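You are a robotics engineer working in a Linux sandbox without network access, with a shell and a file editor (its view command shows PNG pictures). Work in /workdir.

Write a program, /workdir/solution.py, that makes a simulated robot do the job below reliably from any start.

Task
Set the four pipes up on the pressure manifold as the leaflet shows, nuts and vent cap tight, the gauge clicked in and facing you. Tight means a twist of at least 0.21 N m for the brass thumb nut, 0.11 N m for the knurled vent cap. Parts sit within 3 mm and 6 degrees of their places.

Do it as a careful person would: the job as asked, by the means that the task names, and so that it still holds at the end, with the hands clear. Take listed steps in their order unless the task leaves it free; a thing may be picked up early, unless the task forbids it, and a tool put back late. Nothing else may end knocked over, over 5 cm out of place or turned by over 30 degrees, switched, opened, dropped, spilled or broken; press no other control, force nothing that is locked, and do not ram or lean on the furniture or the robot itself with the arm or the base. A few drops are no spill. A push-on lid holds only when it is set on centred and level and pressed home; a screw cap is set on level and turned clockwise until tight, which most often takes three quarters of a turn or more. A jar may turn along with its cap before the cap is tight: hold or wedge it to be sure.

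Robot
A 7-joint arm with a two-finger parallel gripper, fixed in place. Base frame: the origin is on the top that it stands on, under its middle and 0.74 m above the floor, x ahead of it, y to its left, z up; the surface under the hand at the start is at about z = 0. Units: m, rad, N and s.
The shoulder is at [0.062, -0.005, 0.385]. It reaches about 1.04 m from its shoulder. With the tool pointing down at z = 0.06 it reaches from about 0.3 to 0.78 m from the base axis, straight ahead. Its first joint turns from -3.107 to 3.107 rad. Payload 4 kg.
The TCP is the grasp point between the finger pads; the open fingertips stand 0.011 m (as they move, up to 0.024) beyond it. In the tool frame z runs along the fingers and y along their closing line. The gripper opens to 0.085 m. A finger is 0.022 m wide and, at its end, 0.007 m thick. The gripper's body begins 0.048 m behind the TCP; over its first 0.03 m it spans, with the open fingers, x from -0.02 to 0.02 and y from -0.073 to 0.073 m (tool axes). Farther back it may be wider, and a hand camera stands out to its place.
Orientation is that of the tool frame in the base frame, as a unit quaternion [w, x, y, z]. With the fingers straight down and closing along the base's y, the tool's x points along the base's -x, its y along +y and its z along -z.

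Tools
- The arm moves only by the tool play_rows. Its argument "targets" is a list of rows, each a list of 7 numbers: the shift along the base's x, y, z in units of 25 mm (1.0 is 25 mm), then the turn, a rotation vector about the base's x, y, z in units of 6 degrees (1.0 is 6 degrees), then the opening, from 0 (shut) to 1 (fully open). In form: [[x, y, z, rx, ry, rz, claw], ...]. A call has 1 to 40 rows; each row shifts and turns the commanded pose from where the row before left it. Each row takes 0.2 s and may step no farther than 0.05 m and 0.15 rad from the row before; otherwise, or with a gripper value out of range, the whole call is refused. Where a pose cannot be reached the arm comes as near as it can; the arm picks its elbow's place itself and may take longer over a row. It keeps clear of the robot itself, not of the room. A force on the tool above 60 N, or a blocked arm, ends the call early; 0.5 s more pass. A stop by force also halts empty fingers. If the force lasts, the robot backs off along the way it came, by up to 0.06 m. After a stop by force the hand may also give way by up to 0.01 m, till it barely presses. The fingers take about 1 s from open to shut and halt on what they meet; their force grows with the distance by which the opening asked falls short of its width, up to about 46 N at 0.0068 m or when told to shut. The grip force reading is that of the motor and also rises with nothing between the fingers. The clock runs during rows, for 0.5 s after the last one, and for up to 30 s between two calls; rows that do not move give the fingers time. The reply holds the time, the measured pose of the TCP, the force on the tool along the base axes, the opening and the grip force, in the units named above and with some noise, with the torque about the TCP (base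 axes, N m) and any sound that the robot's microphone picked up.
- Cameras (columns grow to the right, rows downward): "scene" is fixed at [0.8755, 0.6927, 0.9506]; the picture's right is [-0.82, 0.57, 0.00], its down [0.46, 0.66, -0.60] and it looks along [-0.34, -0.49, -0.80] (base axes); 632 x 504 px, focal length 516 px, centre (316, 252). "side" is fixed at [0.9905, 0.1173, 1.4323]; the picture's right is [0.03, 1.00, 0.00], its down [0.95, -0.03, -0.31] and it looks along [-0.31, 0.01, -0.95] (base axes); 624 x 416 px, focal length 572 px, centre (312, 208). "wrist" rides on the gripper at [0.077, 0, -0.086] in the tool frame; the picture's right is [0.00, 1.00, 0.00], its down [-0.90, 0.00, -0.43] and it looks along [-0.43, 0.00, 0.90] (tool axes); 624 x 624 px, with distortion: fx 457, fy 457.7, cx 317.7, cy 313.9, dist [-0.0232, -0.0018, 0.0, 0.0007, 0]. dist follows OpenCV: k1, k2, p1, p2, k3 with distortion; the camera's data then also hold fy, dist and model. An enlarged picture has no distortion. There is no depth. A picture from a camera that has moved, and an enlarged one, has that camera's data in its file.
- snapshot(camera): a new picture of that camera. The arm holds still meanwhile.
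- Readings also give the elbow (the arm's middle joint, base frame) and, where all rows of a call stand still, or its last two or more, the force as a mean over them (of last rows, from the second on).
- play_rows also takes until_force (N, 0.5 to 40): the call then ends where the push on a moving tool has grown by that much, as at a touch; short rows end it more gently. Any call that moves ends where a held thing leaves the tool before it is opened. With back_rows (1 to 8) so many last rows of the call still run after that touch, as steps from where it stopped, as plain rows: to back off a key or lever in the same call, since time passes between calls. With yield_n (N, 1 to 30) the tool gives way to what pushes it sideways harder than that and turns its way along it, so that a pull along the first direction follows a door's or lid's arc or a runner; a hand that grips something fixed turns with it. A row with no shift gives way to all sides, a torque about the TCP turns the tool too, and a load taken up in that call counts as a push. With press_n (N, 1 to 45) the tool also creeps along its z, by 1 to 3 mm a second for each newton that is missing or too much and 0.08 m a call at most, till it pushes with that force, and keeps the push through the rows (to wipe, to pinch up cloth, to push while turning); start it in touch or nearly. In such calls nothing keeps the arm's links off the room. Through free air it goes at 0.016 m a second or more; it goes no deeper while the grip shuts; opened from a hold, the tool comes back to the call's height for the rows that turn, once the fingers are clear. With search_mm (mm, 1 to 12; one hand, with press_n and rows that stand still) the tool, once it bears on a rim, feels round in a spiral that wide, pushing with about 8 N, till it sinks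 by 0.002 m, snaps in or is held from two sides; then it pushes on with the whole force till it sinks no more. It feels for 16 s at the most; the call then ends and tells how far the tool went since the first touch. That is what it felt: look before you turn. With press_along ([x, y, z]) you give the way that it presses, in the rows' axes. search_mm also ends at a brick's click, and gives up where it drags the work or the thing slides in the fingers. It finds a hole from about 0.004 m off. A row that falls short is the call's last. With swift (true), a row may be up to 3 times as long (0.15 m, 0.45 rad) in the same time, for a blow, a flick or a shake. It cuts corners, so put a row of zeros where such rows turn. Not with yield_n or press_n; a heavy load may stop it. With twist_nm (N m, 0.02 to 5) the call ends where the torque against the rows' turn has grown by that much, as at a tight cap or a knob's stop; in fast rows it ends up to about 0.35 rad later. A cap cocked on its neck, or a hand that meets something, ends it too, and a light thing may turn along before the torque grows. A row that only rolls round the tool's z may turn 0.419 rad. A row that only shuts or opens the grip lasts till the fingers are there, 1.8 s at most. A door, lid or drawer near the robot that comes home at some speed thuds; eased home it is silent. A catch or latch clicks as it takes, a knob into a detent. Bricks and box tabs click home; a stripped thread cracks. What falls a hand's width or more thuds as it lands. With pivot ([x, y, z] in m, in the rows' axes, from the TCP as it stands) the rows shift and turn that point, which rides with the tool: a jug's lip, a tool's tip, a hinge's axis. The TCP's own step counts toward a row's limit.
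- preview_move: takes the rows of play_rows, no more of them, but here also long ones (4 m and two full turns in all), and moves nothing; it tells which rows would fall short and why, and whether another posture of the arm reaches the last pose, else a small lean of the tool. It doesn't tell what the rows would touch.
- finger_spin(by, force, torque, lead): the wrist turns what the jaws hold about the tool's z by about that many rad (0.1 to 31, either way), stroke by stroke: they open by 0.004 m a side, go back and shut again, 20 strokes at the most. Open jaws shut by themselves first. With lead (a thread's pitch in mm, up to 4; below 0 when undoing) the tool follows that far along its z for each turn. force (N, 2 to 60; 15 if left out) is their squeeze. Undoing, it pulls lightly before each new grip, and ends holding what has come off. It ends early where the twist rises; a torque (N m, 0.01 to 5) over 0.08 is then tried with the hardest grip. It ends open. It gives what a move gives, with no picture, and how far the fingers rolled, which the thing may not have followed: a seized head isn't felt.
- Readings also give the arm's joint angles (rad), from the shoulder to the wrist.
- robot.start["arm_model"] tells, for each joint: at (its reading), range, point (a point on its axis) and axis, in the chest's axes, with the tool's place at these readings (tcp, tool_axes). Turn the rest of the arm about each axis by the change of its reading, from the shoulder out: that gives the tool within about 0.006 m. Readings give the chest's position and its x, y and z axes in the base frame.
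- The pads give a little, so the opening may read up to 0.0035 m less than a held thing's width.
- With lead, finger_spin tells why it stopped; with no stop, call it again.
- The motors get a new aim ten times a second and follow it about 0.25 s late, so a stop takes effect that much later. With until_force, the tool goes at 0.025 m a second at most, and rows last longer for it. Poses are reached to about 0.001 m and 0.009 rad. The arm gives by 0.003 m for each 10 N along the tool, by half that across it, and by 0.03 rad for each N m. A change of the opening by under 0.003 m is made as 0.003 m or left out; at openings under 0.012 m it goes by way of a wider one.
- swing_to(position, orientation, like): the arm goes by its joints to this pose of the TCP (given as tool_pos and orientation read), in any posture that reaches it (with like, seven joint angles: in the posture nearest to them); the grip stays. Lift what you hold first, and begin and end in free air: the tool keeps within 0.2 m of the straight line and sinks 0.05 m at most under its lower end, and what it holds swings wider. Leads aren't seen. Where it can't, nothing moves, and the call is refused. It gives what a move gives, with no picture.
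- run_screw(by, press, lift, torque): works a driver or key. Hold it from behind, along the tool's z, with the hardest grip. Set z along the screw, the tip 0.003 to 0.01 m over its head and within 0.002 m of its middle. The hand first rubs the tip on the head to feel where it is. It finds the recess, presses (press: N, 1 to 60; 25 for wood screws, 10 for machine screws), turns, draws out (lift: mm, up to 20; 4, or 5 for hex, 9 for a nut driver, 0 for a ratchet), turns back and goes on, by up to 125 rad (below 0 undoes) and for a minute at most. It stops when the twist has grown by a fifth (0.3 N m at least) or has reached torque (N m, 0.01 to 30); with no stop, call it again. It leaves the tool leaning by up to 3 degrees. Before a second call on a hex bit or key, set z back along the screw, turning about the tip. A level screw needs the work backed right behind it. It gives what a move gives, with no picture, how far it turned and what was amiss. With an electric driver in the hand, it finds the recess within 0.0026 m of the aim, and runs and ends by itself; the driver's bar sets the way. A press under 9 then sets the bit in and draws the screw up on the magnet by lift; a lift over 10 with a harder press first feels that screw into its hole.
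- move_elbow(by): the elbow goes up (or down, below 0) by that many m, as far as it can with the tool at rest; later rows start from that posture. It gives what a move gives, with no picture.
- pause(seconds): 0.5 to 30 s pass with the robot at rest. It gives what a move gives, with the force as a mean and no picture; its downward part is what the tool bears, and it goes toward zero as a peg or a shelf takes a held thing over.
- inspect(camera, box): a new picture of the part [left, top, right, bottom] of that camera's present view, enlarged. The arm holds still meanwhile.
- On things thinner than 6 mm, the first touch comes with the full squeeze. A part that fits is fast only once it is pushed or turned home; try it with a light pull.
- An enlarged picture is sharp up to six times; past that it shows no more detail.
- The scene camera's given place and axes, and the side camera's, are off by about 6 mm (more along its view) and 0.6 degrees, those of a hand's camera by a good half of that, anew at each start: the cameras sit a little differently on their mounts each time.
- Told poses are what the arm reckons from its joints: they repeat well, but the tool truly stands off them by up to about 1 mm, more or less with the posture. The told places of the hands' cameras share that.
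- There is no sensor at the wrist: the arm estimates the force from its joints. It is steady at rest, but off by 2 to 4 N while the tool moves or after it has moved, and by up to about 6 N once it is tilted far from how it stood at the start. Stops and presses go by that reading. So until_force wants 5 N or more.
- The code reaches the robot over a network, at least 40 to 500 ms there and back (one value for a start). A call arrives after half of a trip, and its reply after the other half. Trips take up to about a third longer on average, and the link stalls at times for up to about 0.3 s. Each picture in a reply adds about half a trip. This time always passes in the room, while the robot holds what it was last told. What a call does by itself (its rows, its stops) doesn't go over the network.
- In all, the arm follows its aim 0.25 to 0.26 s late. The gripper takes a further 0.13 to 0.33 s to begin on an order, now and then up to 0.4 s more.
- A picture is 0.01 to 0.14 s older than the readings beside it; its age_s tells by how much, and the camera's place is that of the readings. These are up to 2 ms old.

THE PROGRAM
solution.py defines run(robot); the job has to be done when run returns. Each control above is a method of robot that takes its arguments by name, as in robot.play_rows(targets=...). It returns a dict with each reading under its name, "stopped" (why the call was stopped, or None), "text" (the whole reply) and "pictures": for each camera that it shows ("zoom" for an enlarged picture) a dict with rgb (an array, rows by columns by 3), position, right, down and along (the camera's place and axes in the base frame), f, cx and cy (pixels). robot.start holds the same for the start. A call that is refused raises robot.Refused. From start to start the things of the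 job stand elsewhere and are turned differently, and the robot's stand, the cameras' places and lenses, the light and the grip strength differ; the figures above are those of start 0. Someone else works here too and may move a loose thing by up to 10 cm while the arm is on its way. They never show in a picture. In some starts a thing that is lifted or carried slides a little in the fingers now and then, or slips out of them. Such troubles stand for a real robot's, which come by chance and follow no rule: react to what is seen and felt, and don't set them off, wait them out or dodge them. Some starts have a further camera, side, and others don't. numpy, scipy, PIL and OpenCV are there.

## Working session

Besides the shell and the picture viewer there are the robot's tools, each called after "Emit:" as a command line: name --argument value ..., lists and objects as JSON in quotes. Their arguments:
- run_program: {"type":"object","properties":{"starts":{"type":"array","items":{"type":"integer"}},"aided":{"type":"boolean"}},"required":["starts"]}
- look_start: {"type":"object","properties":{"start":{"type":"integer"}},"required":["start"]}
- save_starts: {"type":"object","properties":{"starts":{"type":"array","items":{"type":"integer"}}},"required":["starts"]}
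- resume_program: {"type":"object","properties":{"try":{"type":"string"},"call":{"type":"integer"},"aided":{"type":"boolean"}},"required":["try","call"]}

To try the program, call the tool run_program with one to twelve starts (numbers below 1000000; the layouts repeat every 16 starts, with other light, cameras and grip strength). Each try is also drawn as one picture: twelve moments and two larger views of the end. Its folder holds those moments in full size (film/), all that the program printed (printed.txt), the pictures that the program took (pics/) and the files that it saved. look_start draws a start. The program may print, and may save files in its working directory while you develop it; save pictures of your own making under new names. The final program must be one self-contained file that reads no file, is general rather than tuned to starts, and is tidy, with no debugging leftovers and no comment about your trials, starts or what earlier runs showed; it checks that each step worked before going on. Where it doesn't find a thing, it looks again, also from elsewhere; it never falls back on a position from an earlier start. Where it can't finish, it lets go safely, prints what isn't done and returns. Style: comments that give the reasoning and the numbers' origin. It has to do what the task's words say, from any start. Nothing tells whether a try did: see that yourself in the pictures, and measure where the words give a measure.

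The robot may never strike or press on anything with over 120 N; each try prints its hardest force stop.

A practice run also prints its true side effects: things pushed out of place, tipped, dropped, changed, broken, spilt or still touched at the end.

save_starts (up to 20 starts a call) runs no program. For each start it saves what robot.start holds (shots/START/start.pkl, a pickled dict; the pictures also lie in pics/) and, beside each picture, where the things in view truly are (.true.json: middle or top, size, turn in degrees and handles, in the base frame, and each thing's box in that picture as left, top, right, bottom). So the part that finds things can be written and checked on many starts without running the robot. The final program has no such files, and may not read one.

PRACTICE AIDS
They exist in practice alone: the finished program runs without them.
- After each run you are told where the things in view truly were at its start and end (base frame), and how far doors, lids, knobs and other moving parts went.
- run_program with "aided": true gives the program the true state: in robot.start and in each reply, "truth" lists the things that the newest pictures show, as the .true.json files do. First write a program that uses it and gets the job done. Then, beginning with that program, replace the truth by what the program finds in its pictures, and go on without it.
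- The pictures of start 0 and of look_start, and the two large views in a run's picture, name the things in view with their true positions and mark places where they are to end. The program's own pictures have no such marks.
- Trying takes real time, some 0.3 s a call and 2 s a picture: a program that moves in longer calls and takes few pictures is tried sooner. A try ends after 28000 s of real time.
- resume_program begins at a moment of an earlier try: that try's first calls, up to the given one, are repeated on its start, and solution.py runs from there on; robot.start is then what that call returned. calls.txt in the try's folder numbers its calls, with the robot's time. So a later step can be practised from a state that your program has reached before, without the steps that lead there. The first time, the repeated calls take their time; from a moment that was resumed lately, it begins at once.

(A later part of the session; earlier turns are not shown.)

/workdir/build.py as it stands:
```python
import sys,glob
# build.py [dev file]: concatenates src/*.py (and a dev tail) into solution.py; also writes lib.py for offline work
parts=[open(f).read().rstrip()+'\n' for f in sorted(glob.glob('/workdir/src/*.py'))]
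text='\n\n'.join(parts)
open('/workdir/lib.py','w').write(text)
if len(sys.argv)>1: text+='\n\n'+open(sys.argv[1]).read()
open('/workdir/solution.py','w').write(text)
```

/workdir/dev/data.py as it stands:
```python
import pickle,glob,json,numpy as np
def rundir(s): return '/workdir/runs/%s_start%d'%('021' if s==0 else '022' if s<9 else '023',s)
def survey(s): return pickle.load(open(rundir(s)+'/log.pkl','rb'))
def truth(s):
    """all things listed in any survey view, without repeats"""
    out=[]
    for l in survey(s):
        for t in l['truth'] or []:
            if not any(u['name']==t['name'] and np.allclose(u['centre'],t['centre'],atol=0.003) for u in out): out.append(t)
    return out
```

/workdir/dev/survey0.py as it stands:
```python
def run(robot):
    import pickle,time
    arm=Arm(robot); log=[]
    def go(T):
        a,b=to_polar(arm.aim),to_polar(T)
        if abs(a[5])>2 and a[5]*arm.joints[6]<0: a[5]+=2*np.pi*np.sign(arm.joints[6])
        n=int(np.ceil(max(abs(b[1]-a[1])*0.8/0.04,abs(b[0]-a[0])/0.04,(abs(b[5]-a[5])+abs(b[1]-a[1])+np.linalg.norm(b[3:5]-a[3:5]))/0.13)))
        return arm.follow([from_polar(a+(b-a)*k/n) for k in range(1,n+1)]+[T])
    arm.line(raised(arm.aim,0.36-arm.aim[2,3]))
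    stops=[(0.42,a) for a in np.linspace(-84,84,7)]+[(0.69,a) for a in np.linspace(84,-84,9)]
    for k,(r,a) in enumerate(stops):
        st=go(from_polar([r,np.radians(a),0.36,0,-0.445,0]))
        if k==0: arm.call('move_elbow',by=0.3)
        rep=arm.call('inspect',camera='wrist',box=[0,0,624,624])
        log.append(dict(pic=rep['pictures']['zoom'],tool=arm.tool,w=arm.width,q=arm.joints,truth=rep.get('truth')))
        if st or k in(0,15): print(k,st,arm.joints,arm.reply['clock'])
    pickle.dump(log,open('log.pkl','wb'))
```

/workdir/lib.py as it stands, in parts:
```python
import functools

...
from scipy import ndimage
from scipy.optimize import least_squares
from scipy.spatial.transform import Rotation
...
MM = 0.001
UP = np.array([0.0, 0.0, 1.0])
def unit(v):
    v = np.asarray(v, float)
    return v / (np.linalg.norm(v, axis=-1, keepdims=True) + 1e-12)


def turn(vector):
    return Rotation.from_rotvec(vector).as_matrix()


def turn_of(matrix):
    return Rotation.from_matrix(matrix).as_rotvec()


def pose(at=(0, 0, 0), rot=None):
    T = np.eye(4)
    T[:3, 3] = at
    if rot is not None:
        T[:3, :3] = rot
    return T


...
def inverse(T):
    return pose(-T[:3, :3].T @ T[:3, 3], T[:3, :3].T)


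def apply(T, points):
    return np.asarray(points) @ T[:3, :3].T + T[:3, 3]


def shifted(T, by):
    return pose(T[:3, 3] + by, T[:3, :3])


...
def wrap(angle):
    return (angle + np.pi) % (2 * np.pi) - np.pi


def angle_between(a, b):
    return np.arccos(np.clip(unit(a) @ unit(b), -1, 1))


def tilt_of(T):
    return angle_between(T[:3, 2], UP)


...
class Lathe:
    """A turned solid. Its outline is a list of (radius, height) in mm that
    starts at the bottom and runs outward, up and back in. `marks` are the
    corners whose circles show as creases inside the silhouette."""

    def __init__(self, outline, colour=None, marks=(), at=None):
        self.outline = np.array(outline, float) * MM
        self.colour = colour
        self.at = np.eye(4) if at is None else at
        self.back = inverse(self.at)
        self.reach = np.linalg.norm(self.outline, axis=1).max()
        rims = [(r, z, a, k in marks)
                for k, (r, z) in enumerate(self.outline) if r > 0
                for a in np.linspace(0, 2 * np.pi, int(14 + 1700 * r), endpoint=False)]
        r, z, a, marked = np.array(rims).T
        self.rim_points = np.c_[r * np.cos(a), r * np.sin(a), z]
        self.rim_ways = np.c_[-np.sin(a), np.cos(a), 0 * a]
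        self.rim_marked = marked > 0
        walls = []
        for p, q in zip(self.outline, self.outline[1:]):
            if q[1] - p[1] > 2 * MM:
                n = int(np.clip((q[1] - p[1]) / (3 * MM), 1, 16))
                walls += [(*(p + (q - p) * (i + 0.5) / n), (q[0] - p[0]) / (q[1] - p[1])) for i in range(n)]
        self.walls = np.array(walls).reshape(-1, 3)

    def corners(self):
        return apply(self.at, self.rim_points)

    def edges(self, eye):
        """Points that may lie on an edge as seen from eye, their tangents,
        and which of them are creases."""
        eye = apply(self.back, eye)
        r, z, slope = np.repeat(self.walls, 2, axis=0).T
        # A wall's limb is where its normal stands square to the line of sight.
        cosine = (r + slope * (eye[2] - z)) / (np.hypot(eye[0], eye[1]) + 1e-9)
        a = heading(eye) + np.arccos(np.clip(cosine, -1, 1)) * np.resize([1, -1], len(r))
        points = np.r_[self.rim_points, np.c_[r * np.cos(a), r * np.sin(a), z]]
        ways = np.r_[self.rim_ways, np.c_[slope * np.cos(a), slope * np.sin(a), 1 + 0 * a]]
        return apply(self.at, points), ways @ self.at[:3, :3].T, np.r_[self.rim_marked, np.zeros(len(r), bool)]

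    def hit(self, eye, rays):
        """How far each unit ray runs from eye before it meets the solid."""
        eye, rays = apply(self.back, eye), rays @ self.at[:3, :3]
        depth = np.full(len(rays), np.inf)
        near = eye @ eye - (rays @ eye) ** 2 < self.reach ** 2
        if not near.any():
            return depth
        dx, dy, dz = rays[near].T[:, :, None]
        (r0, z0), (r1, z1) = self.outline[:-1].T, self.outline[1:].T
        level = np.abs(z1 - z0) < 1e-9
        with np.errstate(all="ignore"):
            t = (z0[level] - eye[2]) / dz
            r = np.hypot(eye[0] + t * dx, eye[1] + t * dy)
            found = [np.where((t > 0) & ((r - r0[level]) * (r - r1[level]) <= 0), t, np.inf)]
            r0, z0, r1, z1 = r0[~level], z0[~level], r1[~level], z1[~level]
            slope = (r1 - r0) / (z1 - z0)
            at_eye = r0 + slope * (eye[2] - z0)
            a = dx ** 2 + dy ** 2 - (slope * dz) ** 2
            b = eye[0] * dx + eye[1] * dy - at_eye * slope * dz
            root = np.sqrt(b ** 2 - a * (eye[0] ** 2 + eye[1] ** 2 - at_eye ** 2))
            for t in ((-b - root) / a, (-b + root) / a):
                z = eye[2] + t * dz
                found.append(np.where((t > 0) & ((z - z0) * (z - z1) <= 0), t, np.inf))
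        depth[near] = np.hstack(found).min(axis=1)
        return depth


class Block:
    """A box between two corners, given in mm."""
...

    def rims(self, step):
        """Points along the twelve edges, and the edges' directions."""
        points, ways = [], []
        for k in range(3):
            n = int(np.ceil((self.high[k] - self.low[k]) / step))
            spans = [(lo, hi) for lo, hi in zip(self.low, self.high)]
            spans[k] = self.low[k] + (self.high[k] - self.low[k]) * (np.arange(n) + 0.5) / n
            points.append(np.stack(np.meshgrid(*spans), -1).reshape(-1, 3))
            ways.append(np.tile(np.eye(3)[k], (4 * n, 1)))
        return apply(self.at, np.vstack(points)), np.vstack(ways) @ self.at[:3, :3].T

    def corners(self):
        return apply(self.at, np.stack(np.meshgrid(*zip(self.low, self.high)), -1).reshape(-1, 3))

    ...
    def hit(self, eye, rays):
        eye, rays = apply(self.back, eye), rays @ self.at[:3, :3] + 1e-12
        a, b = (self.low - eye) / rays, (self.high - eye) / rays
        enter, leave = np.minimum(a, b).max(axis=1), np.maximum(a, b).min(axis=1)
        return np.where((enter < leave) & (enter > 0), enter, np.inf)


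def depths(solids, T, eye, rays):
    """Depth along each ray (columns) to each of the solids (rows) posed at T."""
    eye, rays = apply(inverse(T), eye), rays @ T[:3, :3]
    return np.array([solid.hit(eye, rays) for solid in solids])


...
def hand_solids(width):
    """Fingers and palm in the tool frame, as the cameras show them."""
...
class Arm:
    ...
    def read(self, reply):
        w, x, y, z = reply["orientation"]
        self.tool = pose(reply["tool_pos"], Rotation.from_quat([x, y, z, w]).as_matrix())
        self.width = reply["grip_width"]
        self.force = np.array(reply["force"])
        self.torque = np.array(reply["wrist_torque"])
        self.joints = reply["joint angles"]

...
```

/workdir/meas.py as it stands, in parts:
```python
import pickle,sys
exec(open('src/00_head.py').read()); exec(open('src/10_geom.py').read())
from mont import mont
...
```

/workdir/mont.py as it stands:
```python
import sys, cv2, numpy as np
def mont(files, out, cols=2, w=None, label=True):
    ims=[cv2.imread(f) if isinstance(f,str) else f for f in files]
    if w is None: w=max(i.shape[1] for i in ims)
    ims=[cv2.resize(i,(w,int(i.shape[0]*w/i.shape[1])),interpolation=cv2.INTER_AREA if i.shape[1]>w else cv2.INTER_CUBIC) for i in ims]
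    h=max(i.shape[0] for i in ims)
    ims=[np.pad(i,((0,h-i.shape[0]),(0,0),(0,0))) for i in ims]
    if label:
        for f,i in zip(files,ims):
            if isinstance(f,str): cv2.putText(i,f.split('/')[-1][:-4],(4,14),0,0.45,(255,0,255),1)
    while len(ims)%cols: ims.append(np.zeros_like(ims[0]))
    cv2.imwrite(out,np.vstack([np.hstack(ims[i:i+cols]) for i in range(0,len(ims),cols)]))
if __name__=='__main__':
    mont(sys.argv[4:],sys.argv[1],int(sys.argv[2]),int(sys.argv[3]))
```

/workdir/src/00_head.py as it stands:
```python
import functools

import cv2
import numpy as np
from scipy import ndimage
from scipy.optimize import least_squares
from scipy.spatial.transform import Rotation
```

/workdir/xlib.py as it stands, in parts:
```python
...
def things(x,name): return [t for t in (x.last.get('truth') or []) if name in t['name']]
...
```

View /workdir/dbg/a.png

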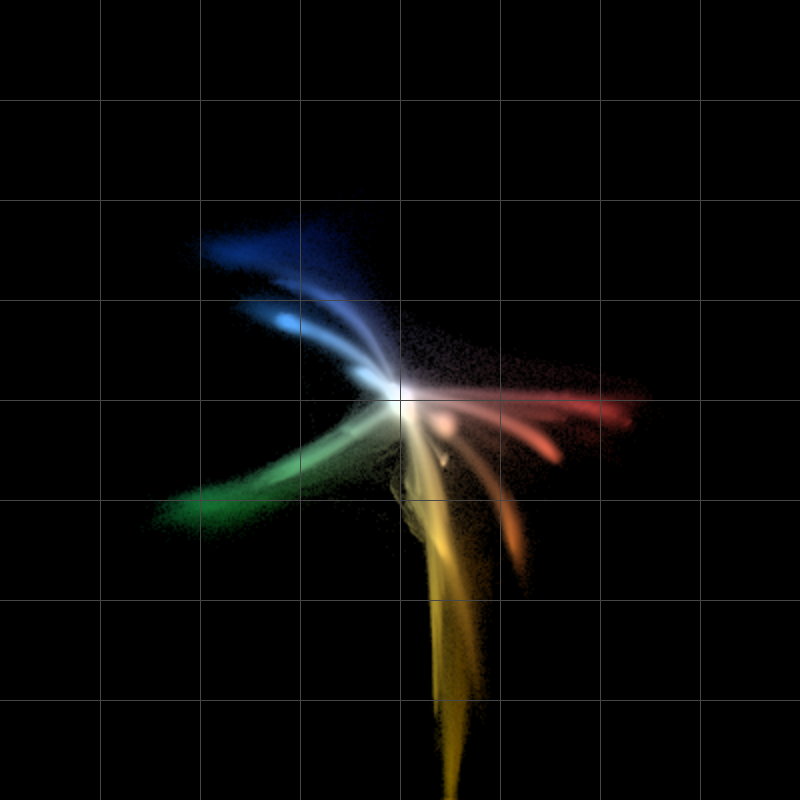

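```bash
cd /workdir && cat > src/30_view.py <<'E'
# ---------------------------------------------------------------------------
# Pictures
# ---------------------------------------------------------------------------

# Each hue is a sector (middle and half width, degrees) in the plane of
# log(R/G) and log(B/G), and a mix of R, G and B that is zero on any grey.
HUES = {"gold": (-80, 15, (0.4, 0.6, -1.0)), "red": (-10, 24, (1.0, -0.5, -0.5)),
        "green": (-150, 22, (-0.7, 1.0, -0.3)), "blue": (132, 24, (-0.8, -0.2, 1.0))}
# Grey things are told by the brightness under which they lie; the table is 1.
SHADES = {"black": 0.29, "slate": 0.44, "grey": 0.72}


def ramp(x, zero, one):
    return np.clip((x - zero) / (one - zero), 0, 1)


def sample(image, at, outside=0.0):
    at = np.asarray(at, np.float32)
    return ndimage.map_coordinates(image, [at[..., 1], at[..., 0]], order=1, cval=outside)


class View:
    """One undistorted picture from the wrist camera."""

    def __init__(self, picture, tool, width, white=None):
        self.told = pose(picture["position"], Rotation.from_matrix(
            np.c_[picture["right"], picture["down"], picture["along"]]).as_matrix())
        self.tool, self.width = tool, width
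        self.f = picture["f"]
        self.centre = np.array([picture["cx"], picture["cy"]]) - 0.5
        self.rgb = picture["rgb"]
        self.size = np.array(self.rgb.shape[1::-1])
        grey = self.rgb[::4, ::4].reshape(-1, 3).astype(np.float32)
        grey = grey[np.ptp(grey, axis=1) <= 0.2 * grey.max(axis=1) + 8]
        self.white = np.median(grey[grey.sum(1) >= np.percentile(grey.sum(1), 60)], axis=0) if white is None else white
        self.maps = {}
        self.mount(np.eye(4))

    def mount(self, correction):
        self.camera = self.told @ correction
        self.eye, self.back = self.camera[:3, 3], inverse(self.camera)
        self.free = np.ones(self.size[::-1], np.float32)
        for solid in hand_solids(self.width):
            self.hide(apply(self.tool, solid.corners()), 0.009 * self.f)

    def project(self, points):
        local = apply(self.back, points)
        return self.centre + self.f * local[..., :2] / np.maximum(local[..., 2:], 0.005)

    def rays(self, pixels):
        return unit(np.c_[(pixels - self.centre) / self.f, np.ones(len(pixels))]) @ self.camera[:3, :3].T

    def hide(self, corners, margin):
        """Marks the picture of a convex body as telling nothing."""
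        hull = cv2.convexHull(np.round(self.project(corners)).clip(-9000, 9000).astype(np.int32))
        cv2.fillConvexPoly(self.free, hull, 0)
        cv2.polylines(self.free, [hull], True, 0, 1 + 2 * int(margin))

    def sees(self, points):
        return sample(self.free, self.project(points)) > 0.5

    def colour(self, name):
        """Two maps: how surely each pixel has that colour (0 to 1), and a signal
        that is linear in the pixel's values, so that its steepest fall is the edge."""
        if name not in self.maps:
            rgb = cv2.GaussianBlur(self.rgb.astype(np.float32) / self.white, (0, 0), 0.7)
            a, b = np.moveaxis(np.log((rgb[..., ::2] + 0.06) / (rgb[..., 1:2] + 0.06)), -1, 0)
            if name in HUES:
                middle, half, mix = HUES[name]
                off = np.abs(wrap(np.arctan2(b, a) - np.float32(np.radians(middle))))
                sure = ramp(np.hypot(a, b), 0.2, 0.42) * ramp(off, *np.radians([half + 8, half]))
                signal = rgb @ np.float32(mix)
            else:
                signal = -rgb.mean(axis=2)
                sure = ramp(-signal, SHADES[name] + 0.05, SHADES[name] - 0.05) * ramp(np.hypot(a, b), 0.35, 0.22)
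            self.maps[name] = sure.astype(np.float32), signal
        return self.maps[name]
E
cat > /tmp/t1.py <<'E'
import sys; sys.path[:0]=['/workdir','/workdir/dev']
from data import *
from mont import mont
from lib import *
ims=[]
for s,k in ((0,3),(0,5),(13,4),(2,5)):
    l=survey(s)[k]; v=View(l['pic'],l['tool'],l['w'])
    o=np.full(v.rgb.shape,200,np.float32)
    for n,c in dict(grey=(150,150,150),slate=(200,0,200),black=(0,0,0),gold=(255,200,0),red=(255,0,0),green=(0,200,0),blue=(0,0,255)).items():
        m=v.colour(n)[0][...,None]; o=o*(1-m)+m*np.array(c)
    r=v.rgb.copy(); e=cv2.Canny((v.free*255).astype(np.uint8),50,100); r[e>0]=(0,255,255)
    ims+=[r[:,:,::-1].copy(),o[:,:,::-1].astype(np.uint8)]
mont(ims,'/workdir/dbg/a.png',4,450)
E
python3 build.py dev/survey0.py && python3 /tmp/t1.py
```

```text
(no output)
```

View /workdir/dbg/a.png

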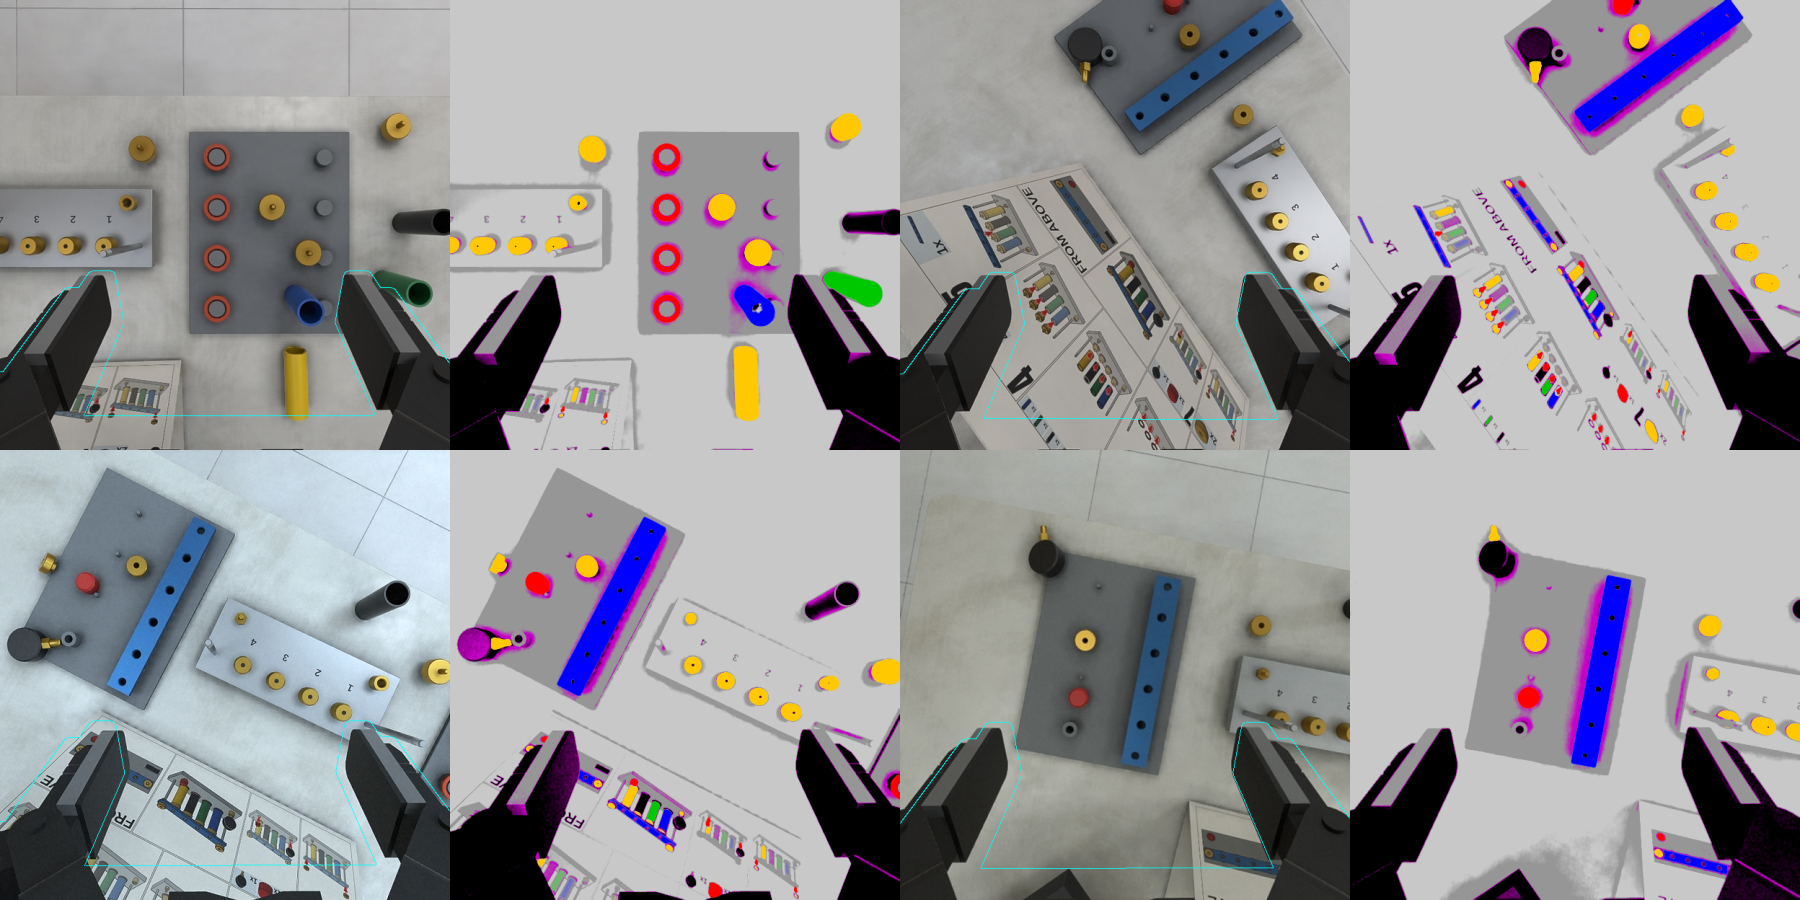

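```bash
cd /workdir && python3 - <<'E'
import re
p='src/10_geom.py'; s=open(p).read()
s=s.replace('''    starts at the bottom and runs outward, up and back in. `marks` are the
    corners whose circles show as creases inside the silhouette."""''','''    starts at the bottom and runs outward, up and back in."""''')
s=s.replace("def __init__(self, outline, colour=None, marks=(), at=None):","def __init__(self, outline, colour=None, at=None):")
s=s.replace('''        rims = [(r, z, a, k in marks)
                for k, (r, z) in enumerate(self.outline) if r > 0
                for a in np.linspace(0, 2 * np.pi, int(14 + 1700 * r), endpoint=False)]
        r, z, a, marked = np.array(rims).T
''','''        r, z, a = np.array([(r, z, a) for r, z in np.unique(self.outline, axis=0) if r > 0
                            for a in np.linspace(0, 2 * np.pi, int(12 + 1400 * r), endpoint=False)]).T
''')
s=s.replace("        self.rim_marked = marked > 0\n","")
s=s.replace('''        """Points that may lie on an edge as seen from eye, their tangents,
        and which of them are creases."""''','''        """Points that may lie on the silhouette as seen from eye, and their tangents."""''')
s=s.replace("ways @ self.at[:3, :3].T, np.r_[self.rim_marked, np.zeros(len(r), bool)]","ways @ self.at[:3, :3].T")
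a=s.index("    def rims(self, step):"); b=s.index("    def hit(self, eye, rays):",a)
s=s[:a]+'''    def corners(self):
        return apply(self.at, np.stack(np.meshgrid(*zip(self.low, self.high)), -1).reshape(-1, 3))

    def edges(self, eye):
        """Points along the twelve edges, and the edges' directions."""
        points, ways = [], []
        for k in range(3):
            n = int(np.ceil((self.high[k] - self.low[k]) / (6 * MM)))
            spans = list(zip(self.low, self.high))
            spans[k] = self.low[k] + (self.high[k] - self.low[k]) * (np.arange(n) + 0.5) / n
            points.append(np.stack(np.meshgrid(*spans), -1).reshape(-1, 3))
            ways.append(np.tile(np.eye(3)[k], (4 * n, 1)))
        return apply(self.at, np.vstack(points)), np.vstack(ways) @ self.at[:3, :3].T

'''+s[b:]
s=s[:s.index("def depths(solids")].rstrip()+"\n"
open(p,'w').write(s)
p='src/30_view.py'; s=open(p).read()
s=s.replace('SHADES = {"black": 0.29, "slate": 0.44, "grey": 0.72}','SHADES = {"black": 0.44, "grey": 0.72}')
s=s.replace('''        self.mount(np.eye(4))

    def mount(self, correction):
''','''        self.mount(np.eye(4), 0.03)

    def mount(self, correction, margin=0.012):
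        """Corrects the camera's told place, and masks the hand with a margin (rad)."""
''').replace("0.009 * self.f","margin * self.f")
open(p,'w').write(s)
E
cat > src/25_parts.py <<'E'
# ---------------------------------------------------------------------------
# The things of the job. All sizes are in mm, measured in close pictures.
# ---------------------------------------------------------------------------

def spot(x, y=0.0, z=0.0):
    return pose(np.array([x, y, z]) * MM)


def rod(radius, low, high, colour=None, at=None):
    return Lathe([(0, low), (radius, low), (radius, high), (0, high)], colour, at)


def mouth(radius, z, at=None):
    """The dark opening of a bore."""
    return Lathe([(0, z), (radius, z)], "hole", at)


# The manifold's x runs from port 1 to port 4. Its front, with the numbers,
# the gauge socket and the vent, is at -y.
PORTS = [spot(x, 24) for x in (-75, -25, 25, 75)]
STUDS = [spot(x, 24) for x in (-118, 118)]
SOCKET, VENT = spot(-105, -34), spot(104.5, -34)
# The leaflet's order, from port 1 on.
PIPES = ["blue pipe", "green pipe", "black pipe", "yellow pipe"]

SOLIDS = {
    "manifold": [Block((-135, -55, 0), (135, 55, 20))]
    + [Lathe([(0, 20), (12.5, 20), (12.5, 35), (10.5, 40), (0, 40)], "gold", at) for at in PORTS]
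    + [mouth(3, 40.1, at) for at in PORTS] + [rod(4, 20, 154, None, at) for at in STUDS]
    + [rod(10.5, 20, 38, "gold", SOCKET), Lathe([(0, 20), (9, 20), (9, 30), (4, 30), (4, 41), (0, 41)], "gold", VENT)],
    "gasket": [Lathe([(13, 0), (18.5, 0), (18.5, 4), (13, 4), (13, 0)], "red")],
    "stopper": [Lathe([(0, 0), (12.5, 0), (13, 12), (18, 12), (18, 26), (4, 26), (4, 35.5), (2, 39), (0, 39)], "gold")],
    "yoke": [Block((-131, -17, 0), (131, 17, 10), "blue")] + [mouth(6, 10.1, spot(x)) for x in (-118, -75, -25, 25, 75, 118)],
    "nut": [Lathe([(0, 0), (9, 0), (9, 5), (15, 5), (15, 16), (0, 16)], "gold"), mouth(4.25, 16.1), mouth(4.25, -0.1)],
    "cap": [Lathe([(0, 0), (14, 0), (14, 17), (11, 20), (0, 20)], "red")],
    # The gauge stands on the tip of its stem, with its dial towards -y.
    "gauge": [Lathe([(0, -10), (22, -10), (24, -8), (24, 10), (0, 10)], "black", pose((0, 0, 0.048), turn((np.pi / 2, 0, 0)))),
              Lathe([(0, 10.1), (22, 10.1)], None, pose((0, 0, 0.048), turn((np.pi / 2, 0, 0)))),
              Lathe([(0, 0), (5, 0), (5, 14), (7.2, 14), (7.2, 24), (0, 24)], "gold")],
}
for pipe in PIPES:
    SOLIDS[pipe] = [rod(16, 0, 90, pipe.split()[0].replace("yellow", "gold")), mouth(13.3, 90.1), mouth(13.3, -0.1)]


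class Thing:
    """A body of known shape at a pose."""

    def __init__(self, kind, at, solids=None):
        self.kind, self.at = kind, at
        self.solids = solids or SOLIDS[kind]
        self.hull = np.vstack([solid.corners() for solid in self.solids])
        self.middle = (self.hull.min(axis=0) + self.hull.max(axis=0)) / 2
        self.radius = np.linalg.norm(self.hull - self.middle, axis=1).max()

    def placed(self, at):
        twin = copy.copy(self)
        twin.at = at
        return twin

    def centre(self):
        return apply(self.at, self.middle)

    def corners(self):
        return apply(self.at, self.hull)

    def depths(self, eye, rays):
        """Depth along each ray (columns) to each solid (rows)."""
        eye, rays = apply(inverse(self.at), eye), rays @ self.at[:3, :3]
        return np.array([solid.hit(eye, rays) for solid in self.solids])

    def columns(self, step):
        """The grid cells that the thing covers: x and y, the heights of its top
        and underside there, and the colour on top."""
        corners = self.corners()
        low, high = np.floor(corners.min(axis=0) / step), np.ceil(corners.max(axis=0) / step)
        xy = step * np.mgrid[low[0]:high[0] + 1, low[1]:high[1] + 1].reshape(2, -1).T
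        ends = []
        for z in (-50.0, 50.0):
            eye = np.r_[self.centre()[:2], z]
            depths = self.depths(eye, unit(np.c_[xy, 0 * xy[:, 0]] - eye))
            ends.append(z - np.sign(z) * depths.min(axis=0))
        met = np.isfinite(ends).all(axis=0)
        return xy[met], ends[1][met], ends[0][met], colours_of(self.solids)[depths.argmin(axis=0)][met]


def colours_of(solids):
    return np.array([solid.colour or "" for solid in solids])


def first_met(things, eye, rays):
    """Depth and colour of what each ray meets first among the things."""
    depth, colour = np.full(len(rays), np.inf), np.full(len(rays), "", "U8")
    for thing in things:
        way = thing.centre() - eye
        near = np.flatnonzero(way @ way - (rays @ way) ** 2 < thing.radius ** 2)
        if len(near):
            depths = thing.depths(eye, rays[near])
            nearer = depths.min(axis=0) < depth[near]
            depth[near[nearer]] = depths.min(axis=0)[nearer]
            colour[near[nearer]] = colours_of(thing.solids)[depths.argmin(axis=0)][nearer]
    return depth, colour
E
sed -i 's/^import functools/import copy\nimport functools/' src/00_head.py
cat > src/35_fit.py <<'E'
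# ---------------------------------------------------------------------------
# Fitting a thing's outline to pictures
# ---------------------------------------------------------------------------

def outline_in(view, thing, others):
    """The visible points of the thing's coloured silhouettes: their places,
    pixels, outward normals in the picture, weights and colours."""
    eye = apply(inverse(thing.at), view.eye)
    edges = [(k, *solid.edges(eye)) for k, solid in enumerate(thing.solids) if solid.colour]
    owner = np.concatenate([np.full(len(p), k) for k, p, _ in edges])
    points = apply(thing.at, np.vstack([p for _, p, _ in edges]))
    ways = np.vstack([w for _, _, w in edges]) @ thing.at[:3, :3].T
    seen = view.sees(points)
    owner, points, ways = owner[seen], points[seen], ways[seen]
    pixels, distance = view.project(points), np.linalg.norm(points - view.eye, axis=1)
    tangents = (view.project(points + 1e-4 * ways) - pixels) * (distance / view.f / 1e-4)[:, None]
    normals = unit(tangents[:, ::-1] * (1, -1))
    # One ray to each side of a point: on a silhouette just one of them meets its solid.
    aside = normals * (0.15 * MM * view.f / distance)[:, None]
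    rays = view.rays(np.r_[pixels - aside, pixels + aside])
    count, colours = np.arange(len(points)), colours_of(thing.solids)
    depths = thing.depths(view.eye, rays).reshape(len(colours), 2, -1)
    met = np.isfinite(depths[owner, :, count])
    inner = met[:, 1].astype(int)
    foreign, foreign_colour = (a.reshape(2, -1)[1 - inner, count] for a in first_met(others, view.eye, rays))
    beside = depths[:, 1 - inner, count]
    beside_colour = np.where(beside.min(axis=0) < foreign, colours[beside.argmin(axis=0)], foreign_colour)
    keep = ((met[:, 0] != met[:, 1]) & (depths[:, inner, count].argmin(axis=0) == owner)
            & (np.minimum(beside.min(axis=0), foreign) > distance - 1.5 * MM) & (beside_colour != colours[owner]))
    normals = normals * (1 - 2 * inner)[:, None]
    return points[keep], pixels[keep], normals[keep], np.linalg.norm(tangents, axis=1)[keep], colours[owner][keep]


def edge_misses(view, thing, others, reach):
    """Looks across the thing's outline, up to `reach` metres either way, for
    the real edge. Gives the outline's points, the direction in which each
    would have to move, by how much, and a weight."""
    points, pixels, normals, weights, colours = outline_in(view, thing, others)
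    depth = apply(view.back, points)[:, 2]
    misses = np.zeros(len(points))
    for colour in np.unique(colours):
        some = colours == colour
        span = max(reach * view.f / depth[some].mean(), 2.5)
        step = max(span / 14, 0.5)
        offsets = step * np.arange(-int(span / step) - 4, int(span / step) + 5)
        at = pixels[some, None] + normals[some, None] * offsets[:, None]
        sure, signal = (sample(m, at) for m in view.colour("black" if colour == "hole" else colour))
        fall = ndimage.gaussian_filter1d(-signal, 1.2, axis=1, order=1, mode="nearest") / step
        gap = max(int(round(0.0045 * view.f / step)), 2)
        shifted_sure = np.pad(sure, ((0, 0), (gap, gap)), mode="edge")
        inside, outside = shifted_sure[:, :-2 * gap], shifted_sure[:, 2 * gap:]
        # A hue must end at its edge. Dark things cast dark shadows, so there any step counts.
        gate = inside * (1.1 - outside) if colour in HUES else 0.2 + inside
        merit = fall * gate * np.exp(-0.5 * (offsets / span) ** 2)
        best = np.clip(merit[:, 3:-3].argmax(axis=1) + 3, 3, len(offsets) - 4)
        rows = np.arange(len(best))
        for _ in range(2):
            best = best + np.argmax([fall[rows, best + k] for k in (-1, 0, 1)], axis=0) - 1
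        a, b, c = (fall[rows, best + k] for k in (-1, 0, 1))
        misses[some] = offsets[best] + step * np.clip(0.5 * (c - a) / np.maximum(2 * b - a - c, 1e-6), -1, 1)
        clear = sample(view.free, at[:, ::3]).min(axis=1) > 0.5
        weights[some] *= clear * ramp(merit.max(axis=1) * max(view.f / 446, step), 0.008, 0.03)
    slant = (normals * (pixels - view.centre)).sum(axis=1) / view.f
    ways = np.c_[normals, -slant] @ view.camera[:3, :3].T
    return points, ways, misses * depth / view.f, weights


def solve_robustly(rows, misses, weights, scale, prior, stiffness):
    """Least squares that gives up on misses well over `scale`, and is drawn to
    `prior`. Edge errors are about 0.3 mm and shared by some six neighbours."""
    change = np.zeros(rows.shape[1])
    for k in range(4):
        weight = weights / (1 + ((misses - rows @ change) / (scale * (2 if k == 0 else 1))) ** 2) ** 2
        weighted = rows.T * weight / (6 * (0.3 * MM) ** 2)
        change = np.linalg.solve(weighted @ rows + np.diag(stiffness), weighted @ misses + stiffness * prior)
    return change


# How far (m and rad) a fit may be expected to move a thing from the first guess.
FREE = np.array([0.02, 0.02, 0.01, 0.5, 0.5, 0.5])
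LEVEL = np.array([0.02, 0.02, 0.01, 1e-4, 1e-4, 0.5])
STANDING = np.array([0.02, 0.02, 1e-5, 1e-4, 1e-4, 0.5])


def fit(thing, views, others=(), loose=FREE, reaches=(6, 4, 2.5, 1.5, 1), axes=np.eye(3)):
    """The thing moved so that its outline lies on the pictures' edges. `loose`
    is given along `axes`. The result's `support` is the share of the outline
    that found an edge close by."""
    first = thing
    for reach in np.array(reaches) * MM:
        points, ways, misses, weights = (np.concatenate(a) for a in zip(*(
            edge_misses(view, thing, others, reach) for view in views)))
        centre = thing.centre()
        rows = np.c_[ways @ axes, np.cross(points - centre, ways) @ axes]
        gone = np.r_[(centre - first.centre()) @ axes, turn_of(thing.at[:3, :3] @ first.at[:3, :3].T) @ axes]
        change = solve_robustly(rows, misses, weights, 0.5 * reach, -gone, loose ** -2.0)
        spin = turn(axes @ change[3:])
        thing = thing.placed(pose(centre + axes @ change[:3] - spin @ centre, spin) @ thing.at)
    close = np.abs(misses - rows @ change) < 0.7 * MM
    thing.support = ((weights > 0.05) & close).sum() / max(len(weights), 10)
    return thing


def likeness(thing, views, others=()):
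    """How well the thing's colours fill its silhouettes, and end there: the
    matching area less the failing one (m2, mean of the views), and that as a
    share of the whole, up to 1. What the others account for isn't counted."""
    gains, areas = [], []
    colours = colours_of(thing.solids)
    for view in views:
        corners = view.project(thing.corners())
        cell = max(thing.radius / 22, 1.3 * MM)
        step = cell * view.f / max(apply(view.back, thing.centre())[2], 0.05)
        low, high = np.maximum(corners.min(axis=0) - 4 * step, 0), np.minimum(corners.max(axis=0) + 4 * step, view.size)
        if (high - low).min() < 4 * step:
            continue
        pixels = np.stack(np.meshgrid(*(np.arange(a, b, step) for a, b in zip(low, high))), -1)
        shape, rays = pixels.shape[:2], view.rays(pixels.reshape(-1, 2))
        depths = thing.depths(view.eye, rays)
        depth, colour = depths.min(axis=0).reshape(shape), colours[depths.argmin(axis=0)].reshape(shape)
        foreign, foreign_colour = (a.reshape(shape) for a in first_met(others, view.eye, rays))
        body, free = np.isfinite(depth), sample(view.free, pixels) > 0.5
        gain = area = 0
        for name in set(colours) - {"", "hole"}:
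            sure = sample(view.colour(name)[0], pixels)
            inside = body & (colour == name) & free & (depth < foreign + 2 * MM)
            # Half a point comes off for the blurred rim, so that a perfect fit nears 1.
            value = np.where(ndimage.binary_erosion(inside), 2 * sure - 1, np.minimum(3 * sure - 1, 1))
            gain += np.where(foreign_colour == name, np.minimum(value, 0.3), value)[inside].sum()
            if name in HUES:
                ring = ndimage.binary_dilation(inside, iterations=3) & ~ndimage.binary_dilation(body | np.isfinite(foreign))
                gain -= sure[ring & free].sum()
            area += inside.sum()
        gains.append(gain * cell ** 2)
        areas.append(area * cell ** 2)
    if sum(areas) < 1e-4:
        return 0.0, 0.0
    return sum(gains) / sum(areas) * max(areas), sum(gains) / sum(areas)
E
cat > src/40_search.py <<'E'
# ---------------------------------------------------------------------------
# Finding things
# ---------------------------------------------------------------------------

TRAY_TOP, PEG_TOP = 8 * MM, 20 * MM
# How each kind may lie: tilts (degrees), the number of headings to try for a
# tilted or oblong one, and the heights of what may bear it.
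RESTS = {"manifold": ([0], 120, [0]), "yoke": ([0], 120, [PEG_TOP, TRAY_TOP]),
         "gasket": ([0, 25], 8, [0, TRAY_TOP, PEG_TOP]), "stopper": ([0, 61, 139], 12, [0, TRAY_TOP]),
         "nut": ([0, 45, 135, 180], 8, [0, TRAY_TOP]), "cap": ([0, 45, 90, 180], 8, [0, TRAY_TOP]),
         "gauge": ([90, -90], 18, [0, TRAY_TOP])}
RESTS.update({pipe: ([0, 90], 48, [0, TRAY_TOP]) for pipe in PIPES})
CELL, LAYER = 3 * MM, 4 * MM


def resting(thing, rot, x, y, floor):
    """The thing turned by rot, its centre over x, y, lying on a floor."""
    turned = thing.placed(pose(rot=rot))
    centre = turned.centre()
    return thing.placed(pose((x - centre[0], y - centre[1], floor - turned.corners()[:, 2].min()), rot))


@functools.lru_cache(None)
def stencils(kind):
    """Each way that the kind may lie, at x = y = 0, with voxels to test for each
    of its colours: their indices and weights, plus within it, minus around it."""
    tilts, headings, floors = RESTS[kind]
    model, found = Thing(kind, np.eye(4)), []
    for tilt, floor in itertools.product(tilts, floors):
        round_one = tilt % 180 == 0 and kind not in ("manifold", "yoke")
        for yaw in np.linspace(0, 2 * np.pi, 1 if round_one else headings, endpoint=False):
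            thing = resting(model, turn(UP * yaw) @ turn((np.radians(tilt), 0, 0)), 0, 0, floor)
            painted = Thing(kind, thing.at, [s for s in thing.solids if s.colour and s.colour != "hole"])
            xy, top, under, colours = painted.columns(CELL)
            parts = {}
            for colour in np.unique(colours):
                inner = np.vstack([np.c_[xy, under + share * (top - under)][colours == colour] for share in (0.3, 0.7)])
                ring = np.vstack([inner + (a * CELL, b * CELL, 0) for a, b in ((2, 0), (-2, 0), (0, 2), (0, -2))])
                ring = ring[cKDTree(xy).query(ring[:, :2])[0] > 1.2 * CELL]
                inner, ring = (p[::len(p) // 70 + 1] for p in (inner, ring))
                parts[colour] = (np.round(np.r_[inner, ring] / (CELL, CELL, LAYER)).astype(int),
                                 np.r_[np.full(len(inner), 1 / len(inner)), np.full(len(ring), -0.7 / len(ring))])
            found.append((thing, parts))
    return found


class Evidence:
    """For each voxel over the table and each colour: the share of the views of
    that voxel that show the colour there. Only a real body gets it from all of
    them; colours on the floor or the shelves fall on different voxels."""

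    def __init__(self, views, low, high):
        self.views, self.low = views, np.array(low, float)
        self.shape = tuple(np.ceil((np.array(high) - low) / CELL).astype(int))
        self.volumes = {}
        self.count = self.cast([view.free for view in views])

    def cast(self, maps):
        total = np.zeros((*self.shape, 26), np.float32)
        for view, image in zip(self.views, maps):
            lens = np.array([[view.f, 0, view.centre[0]], [0, view.f, view.centre[1]], [0, 0, 1]]) @ view.back[:3]
            image = cv2.GaussianBlur(image, (0, 0), 0.002 * view.f)
            for k in range(total.shape[2]):
                grid = np.array([[0, CELL, self.low[0]], [CELL, 0, self.low[1]], [0, 0, k * LAYER], [0, 0, 1]])
                total[..., k] += cv2.warpPerspective(image, lens @ grid, self.shape[::-1],
                                                     flags=cv2.INTER_LINEAR | cv2.WARP_INVERSE_MAP)
        return total

    def volume(self, colour):
        if colour not in self.volumes:
            votes = self.cast([view.colour(colour)[0] * view.free for view in self.views])
            self.volumes[colour] = votes / np.maximum(self.count, 1.7)
        return self.volumes[colour]

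    def guesses(self, kind, spots, tries):
        """The likeliest `spots` places of the kind, each with up to `tries` poses."""
        ways = stencils(kind)
        thing, parts = ways[0]
        main = min(parts, key=lambda colour: colour not in HUES)
        spread = int(np.hypot(*parts[main][0][parts[main][1] > 0, :2].T).min()) + 3
        tinted = ndimage.maximum_filter(self.volume(main)[..., 2:13].max(axis=2), 2 * spread + 1) > 0.6
        cells = np.argwhere(tinted)
        scores = np.zeros((len(ways), len(cells)), np.float32)
        margin = int(thing.radius / CELL) + 4
        for colour in parts:
            volume = np.pad(self.volume(colour), ((margin, margin), (margin, margin), (0, 0)))
            strides = np.array(volume.strides) // volume.itemsize
            bases = (cells + margin) @ strides[:2]
            for score, (_, own) in zip(scores, ways):
                voxels, weights = own[colour]
                score += volume.ravel()[bases[:, None] + voxels @ strides] @ np.float32(weights) / len(parts)
        found = []
        while len(cells) and len(found) < spots and scores.max() > 0.3:
            near = np.hypot(*(cells - cells[scores.max(axis=0).argmax()]).T) < max(0.02, 0.6 * thing.radius) / CELL
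            best = np.argsort(-scores[:, near].max(axis=1))
            poses = [shifted(ways[k][0].at, (*self.low + CELL * cells[near][scores[k, near].argmax()], 0)) for k in best]
            chosen = []
            for at in poses:
                if len(chosen) < tries and all(differs(kind, at, other) for other in chosen):
                    chosen.append(at)
            found.append([thing.placed(at) for at in chosen])
            scores[:, near] = 0
        return found


def differs(kind, a, b):
    """Whether two poses are turned so differently that one fit won't serve for both."""
    axis = 0 if kind in ("manifold", "yoke", "gauge") else 2
    angle = angle_between(a[:3, axis], b[:3, axis])
    return min(angle, np.pi - angle if kind in PIPES + ["yoke"] else np.pi) > np.radians(35 if axis else 15)


def best_views(views, point, count=5):
    """The views that show a point from nearest."""
    return sorted((view for view in views if view.sees(point[None])[0]),
                  key=lambda view: np.linalg.norm(view.eye - point))[:count]


def find(kind, count, evidence, others, sure=0.6):
    """Up to `count` things of the kind, beside the others that are known."""
    candidates = []
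    for guesses in evidence.guesses(kind, 2 * count + 6, 1 if kind in ("manifold", "yoke") else 4):
        views = best_views(evidence.views, guesses[0].centre())
        if len(views) < 2 or likeness(guesses[0], views, others)[1] < 0.15:
            continue
        loose = STANDING if kind == "manifold" else FREE
        fits = [fit(guess, views, others, loose) for guess in guesses]
        candidates += [(thing, views) for thing in fits if -4 * MM < thing.corners()[:, 2].min() < 0.03]
    found = []
    while candidates and len(found) < count:
        marks = [likeness(thing, views, others + found) for thing, views in candidates]
        merits = [gain * (1 + thing.support) * (share > sure) for (gain, share), (thing, _) in zip(marks, candidates)]
        if max(merits) <= 0:
            break
        found.append(candidates[np.argmax(merits)][0])
        found[-1].share = marks[np.argmax(merits)][1]
        candidates = [c for c in candidates if np.linalg.norm(c[0].centre() - found[-1].centre()) > 0.02]
    return found
E
sed -i 's/^import functools/import functools\nimport itertools/; s/^from scipy.optimize import least_squares/from scipy.spatial import cKDTree/' src/00_head.py
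cat > dev/viz.py <<'E'
import sys; sys.path[:0]=['/workdir','/workdir/dev']
from lib import *
from mont import mont
def draw(view,things,others=(),scale=1,crop=None):
    im=cv2.resize(view.rgb[:,:,::-1],None,fx=scale,fy=scale,interpolation=cv2.INTER_CUBIC)
    for t in things:
        try: p,px,n,w,c=outline_in(view,t,[o for o in others if o is not t])
        except Exception as e: continue
        for u in px: cv2.circle(im,tuple(np.round(((u+0.5)*scale-0.5)*16).astype(int)),12,(255,0,255),-1,cv2.LINE_AA,4)
    if crop is not None:
        u=(view.project(crop[0][None])[0]*scale).astype(int); r=int(crop[1]*view.f/apply(view.back,crop[0])[2]*scale)
        im=np.pad(im,((2*r,2*r),(2*r,2*r),(0,0))); u=np.clip(u,-r,im.shape[0]-3*r)
        im=im[u[1]+r:u[1]+3*r,u[0]+r:u[0]+3*r]
    return im
E
cat > /tmp/t2.py <<'E'
import sys,time; sys.path[:0]=['/workdir','/workdir/dev']
from data import *
from viz import *
s=int(sys.argv[1])
V=[View(l['pic'],l['tool'],l['w']) for l in survey(s)]
t=time.time(); E=Evidence(V,(-0.1,-0.8),(1.05,0.8)); print('ev',time.time()-t)
known=[]
for kind,n in [('manifold',1),('yoke',1),('gauge',1)]+[(p,1) for p in PIPES]+[('stopper',4),('nut',2),('gasket',4),('cap',1)]:
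    t=time.time(); f=find(kind,n,E,known,0.4); known+=f
    print(kind,'%.1fs'%(time.time()-t),[(np.round(x.centre()*1e3).tolist(),round(np.degrees(tilt_of(x.at))),round(x.share,2),round(x.support,2)) for x in f])
mont([draw(V[k],known,known) for k in (2,3,4,5)],'/workdir/dbg/a.png',2,800)
E
python3 build.py dev/survey0.py && python3 /tmp/t2.py 0 2>&1 | sed 's/np.float64//g'
```

```text
ev 0.5977568626403809
manifold 1.9s [([509.0, 244.0, 77.0], 0, (0.78), (0.48))]
yoke 2.1s [([528.0, 498.0, 27.0], 5, (0.96), (0.5))]
gauge 1.8s [([394.0, 608.0, 18.0], 91, (0.95), (0.54))]
blue pipe 1.3s [([413.0, -95.0, 52.0], 0, (0.97), (0.97))]
green pipe 0.9s []
black pipe 0.7s [([518.0, -256.0, 46.0], 0, (0.78), (0.54))]
yellow pipe 1.1s [([292.0, -95.0, 13.0], 89, (0.99), (0.76))]
stopper 1.3s [([537.0, -59.0, 22.0], 154, (0.82), (0.46)), ([652.0, -235.0, 21.0], 3, (0.87), (0.44)), ([620.0, 122.0, 19.0], 4, (0.87), (0.5)), ([475.0, -108.0, 23.0], 151, (0.88), (0.38))]
nut 1.2s [([530.0, 551.0, 17.0], 9, (0.8), (0.4)), ([535.0, 416.0, 9.0], 12, (0.81), (0.48))]
gasket 0.9s [([397.0, 17.0, 21.0], 3, (0.97), (0.96)), ([539.0, 17.0, 22.0], 5, (0.89), (0.66)), ([609.0, 18.0, 23.0], 3, (0.88), (0.61))]
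cap 0.2s [([539.0, 603.0, 20.0], 60, (0.86), (0.41))]
```

```bash
cd /workdir && cat >> src/35_fit.py <<'E'


def calibrate(views, manifold, correction, reaches):
    """Solves for the manifold's pose and for where the camera truly sits on the
    hand, which is told only to about 4 mm and 0.4 degrees. The two come apart
    because the views are taken with the hand turned differently."""
    loose = np.r_[0.02, 0.02, 0.7 * MM, 1e-4, 1e-4, 0.5, [4 * MM] * 3, [0.007] * 3]
    for reach in np.array(reaches) * MM:
        rows, misses, weights = [], [], []
        for view in views:
            view.mount(correction)
            points, ways, miss, weight = edge_misses(view, manifold, (), reach)
            lens = -np.c_[ways @ view.camera[:3, :3], np.cross(points - view.eye, ways) @ view.camera[:3, :3]]
            rows.append(np.c_[ways, np.cross(points - manifold.at[:3, 3], ways), lens])
            misses.append(miss)
            weights.append(weight)
        gone = np.r_[0, 0, manifold.at[2, 3], 0, 0, 0, correction[:3, 3], turn_of(correction[:3, :3])]
        change = solve_robustly(np.vstack(rows), np.concatenate(misses), np.concatenate(weights),
                                0.5 * reach, -gone, loose ** -2.0)
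        manifold = manifold.placed(pose(manifold.at[:3, 3] + change[:3], turn(UP * change[5]) @ manifold.at[:3, :3]))
        correction = correction @ pose(change[6:9], turn(change[9:]))
    return manifold, correction
E
cat > /tmp/t3.py <<'E'
import sys,time; sys.path[:0]=['/workdir','/workdir/dev']
from data import *
from viz import *
import matplotlib
E
python3 /tmp/t3.py; cat > /tmp/t3.py <<'E'
import sys,time; sys.path[:0]=['/workdir','/workdir/dev']
from data import *
from viz import *
def cloud(views):
    sift=cv2.SIFT_create(1500,contrastThreshold=0.025)
    F=[]
    for v in views:
        k,d=sift.detectAndCompute(cv2.cvtColor(v.rgb,cv2.COLOR_RGB2GRAY),(v.free>0.5).astype(np.uint8))
        if len(k)>5: F.append((v,v.rays(np.array([p.pt for p in k])),unit(np.sqrt(d))))
    P=[]
    for (a,ra,da),(b,rb,db) in itertools.combinations(F,2):
        base=b.eye-a.eye
        if not 0.03<np.linalg.norm(base)<0.4: continue
        cos=ra@rb.T; pa=(ra@base)[:,None]; pb=(rb@base)[None]
        ta=(pa-cos*pb)/(1-cos**2+1e-9); tb=(cos*pa-pb)/(1-cos**2+1e-9)
        gap=np.abs(np.cross(ra,base)@rb.T)/np.sqrt(1-cos**2+1e-9)
        like=da@db.T*((gap<0.006)&(ta>0.1)&(tb>0.1))
        j=like.argmax(1); i=np.arange(len(j)); ok=(like[i,j]>0.9)&(like.argmax(0)[j]==i)
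        P.append((a.eye+ta[i,j,None]*ra)[ok])
    return np.vstack(P)
ims=[]
for s in range(16):
    V=[View(l['pic'],l['tool'],l['w']) for l in survey(s)]
    t=time.time(); P=cloud(V); P=P[(P[:,2]>-0.03)&(P[:,2]<0.45)]
    im=np.zeros((400,400,3),np.uint8)
    for p in P:
        c=cv2.applyColorMap(np.uint8([[np.clip(p[2]/0.35*255,0,255)]]),cv2.COLORMAP_JET)[0,0].tolist()
        cv2.circle(im,(int(200-p[1]*260),int(330-p[0]*260)),1,c,-1)
    cv2.putText(im,'%d n=%d'%(s,(P[:,2]>0.06).sum()),(5,15),0,0.5,(255,255,255)); cv2.circle(im,(200,330),5,(255,255,255))
    ims.append(im); np.save('/tmp/cloud%d.npy'%s,P)
print(time.time()-t)
mont(ims,'/workdir/dbg/a.png',4,400)
E
python3 build.py dev/survey0.py && python3 /tmp/t3.py
```

```text
1.8708407878875732Traceback (most recent call last):
  File "/tmp/t3.py", line 4, in <module>
    import matplotlib
ModuleNotFoundError: No module named 'matplotlib'
```

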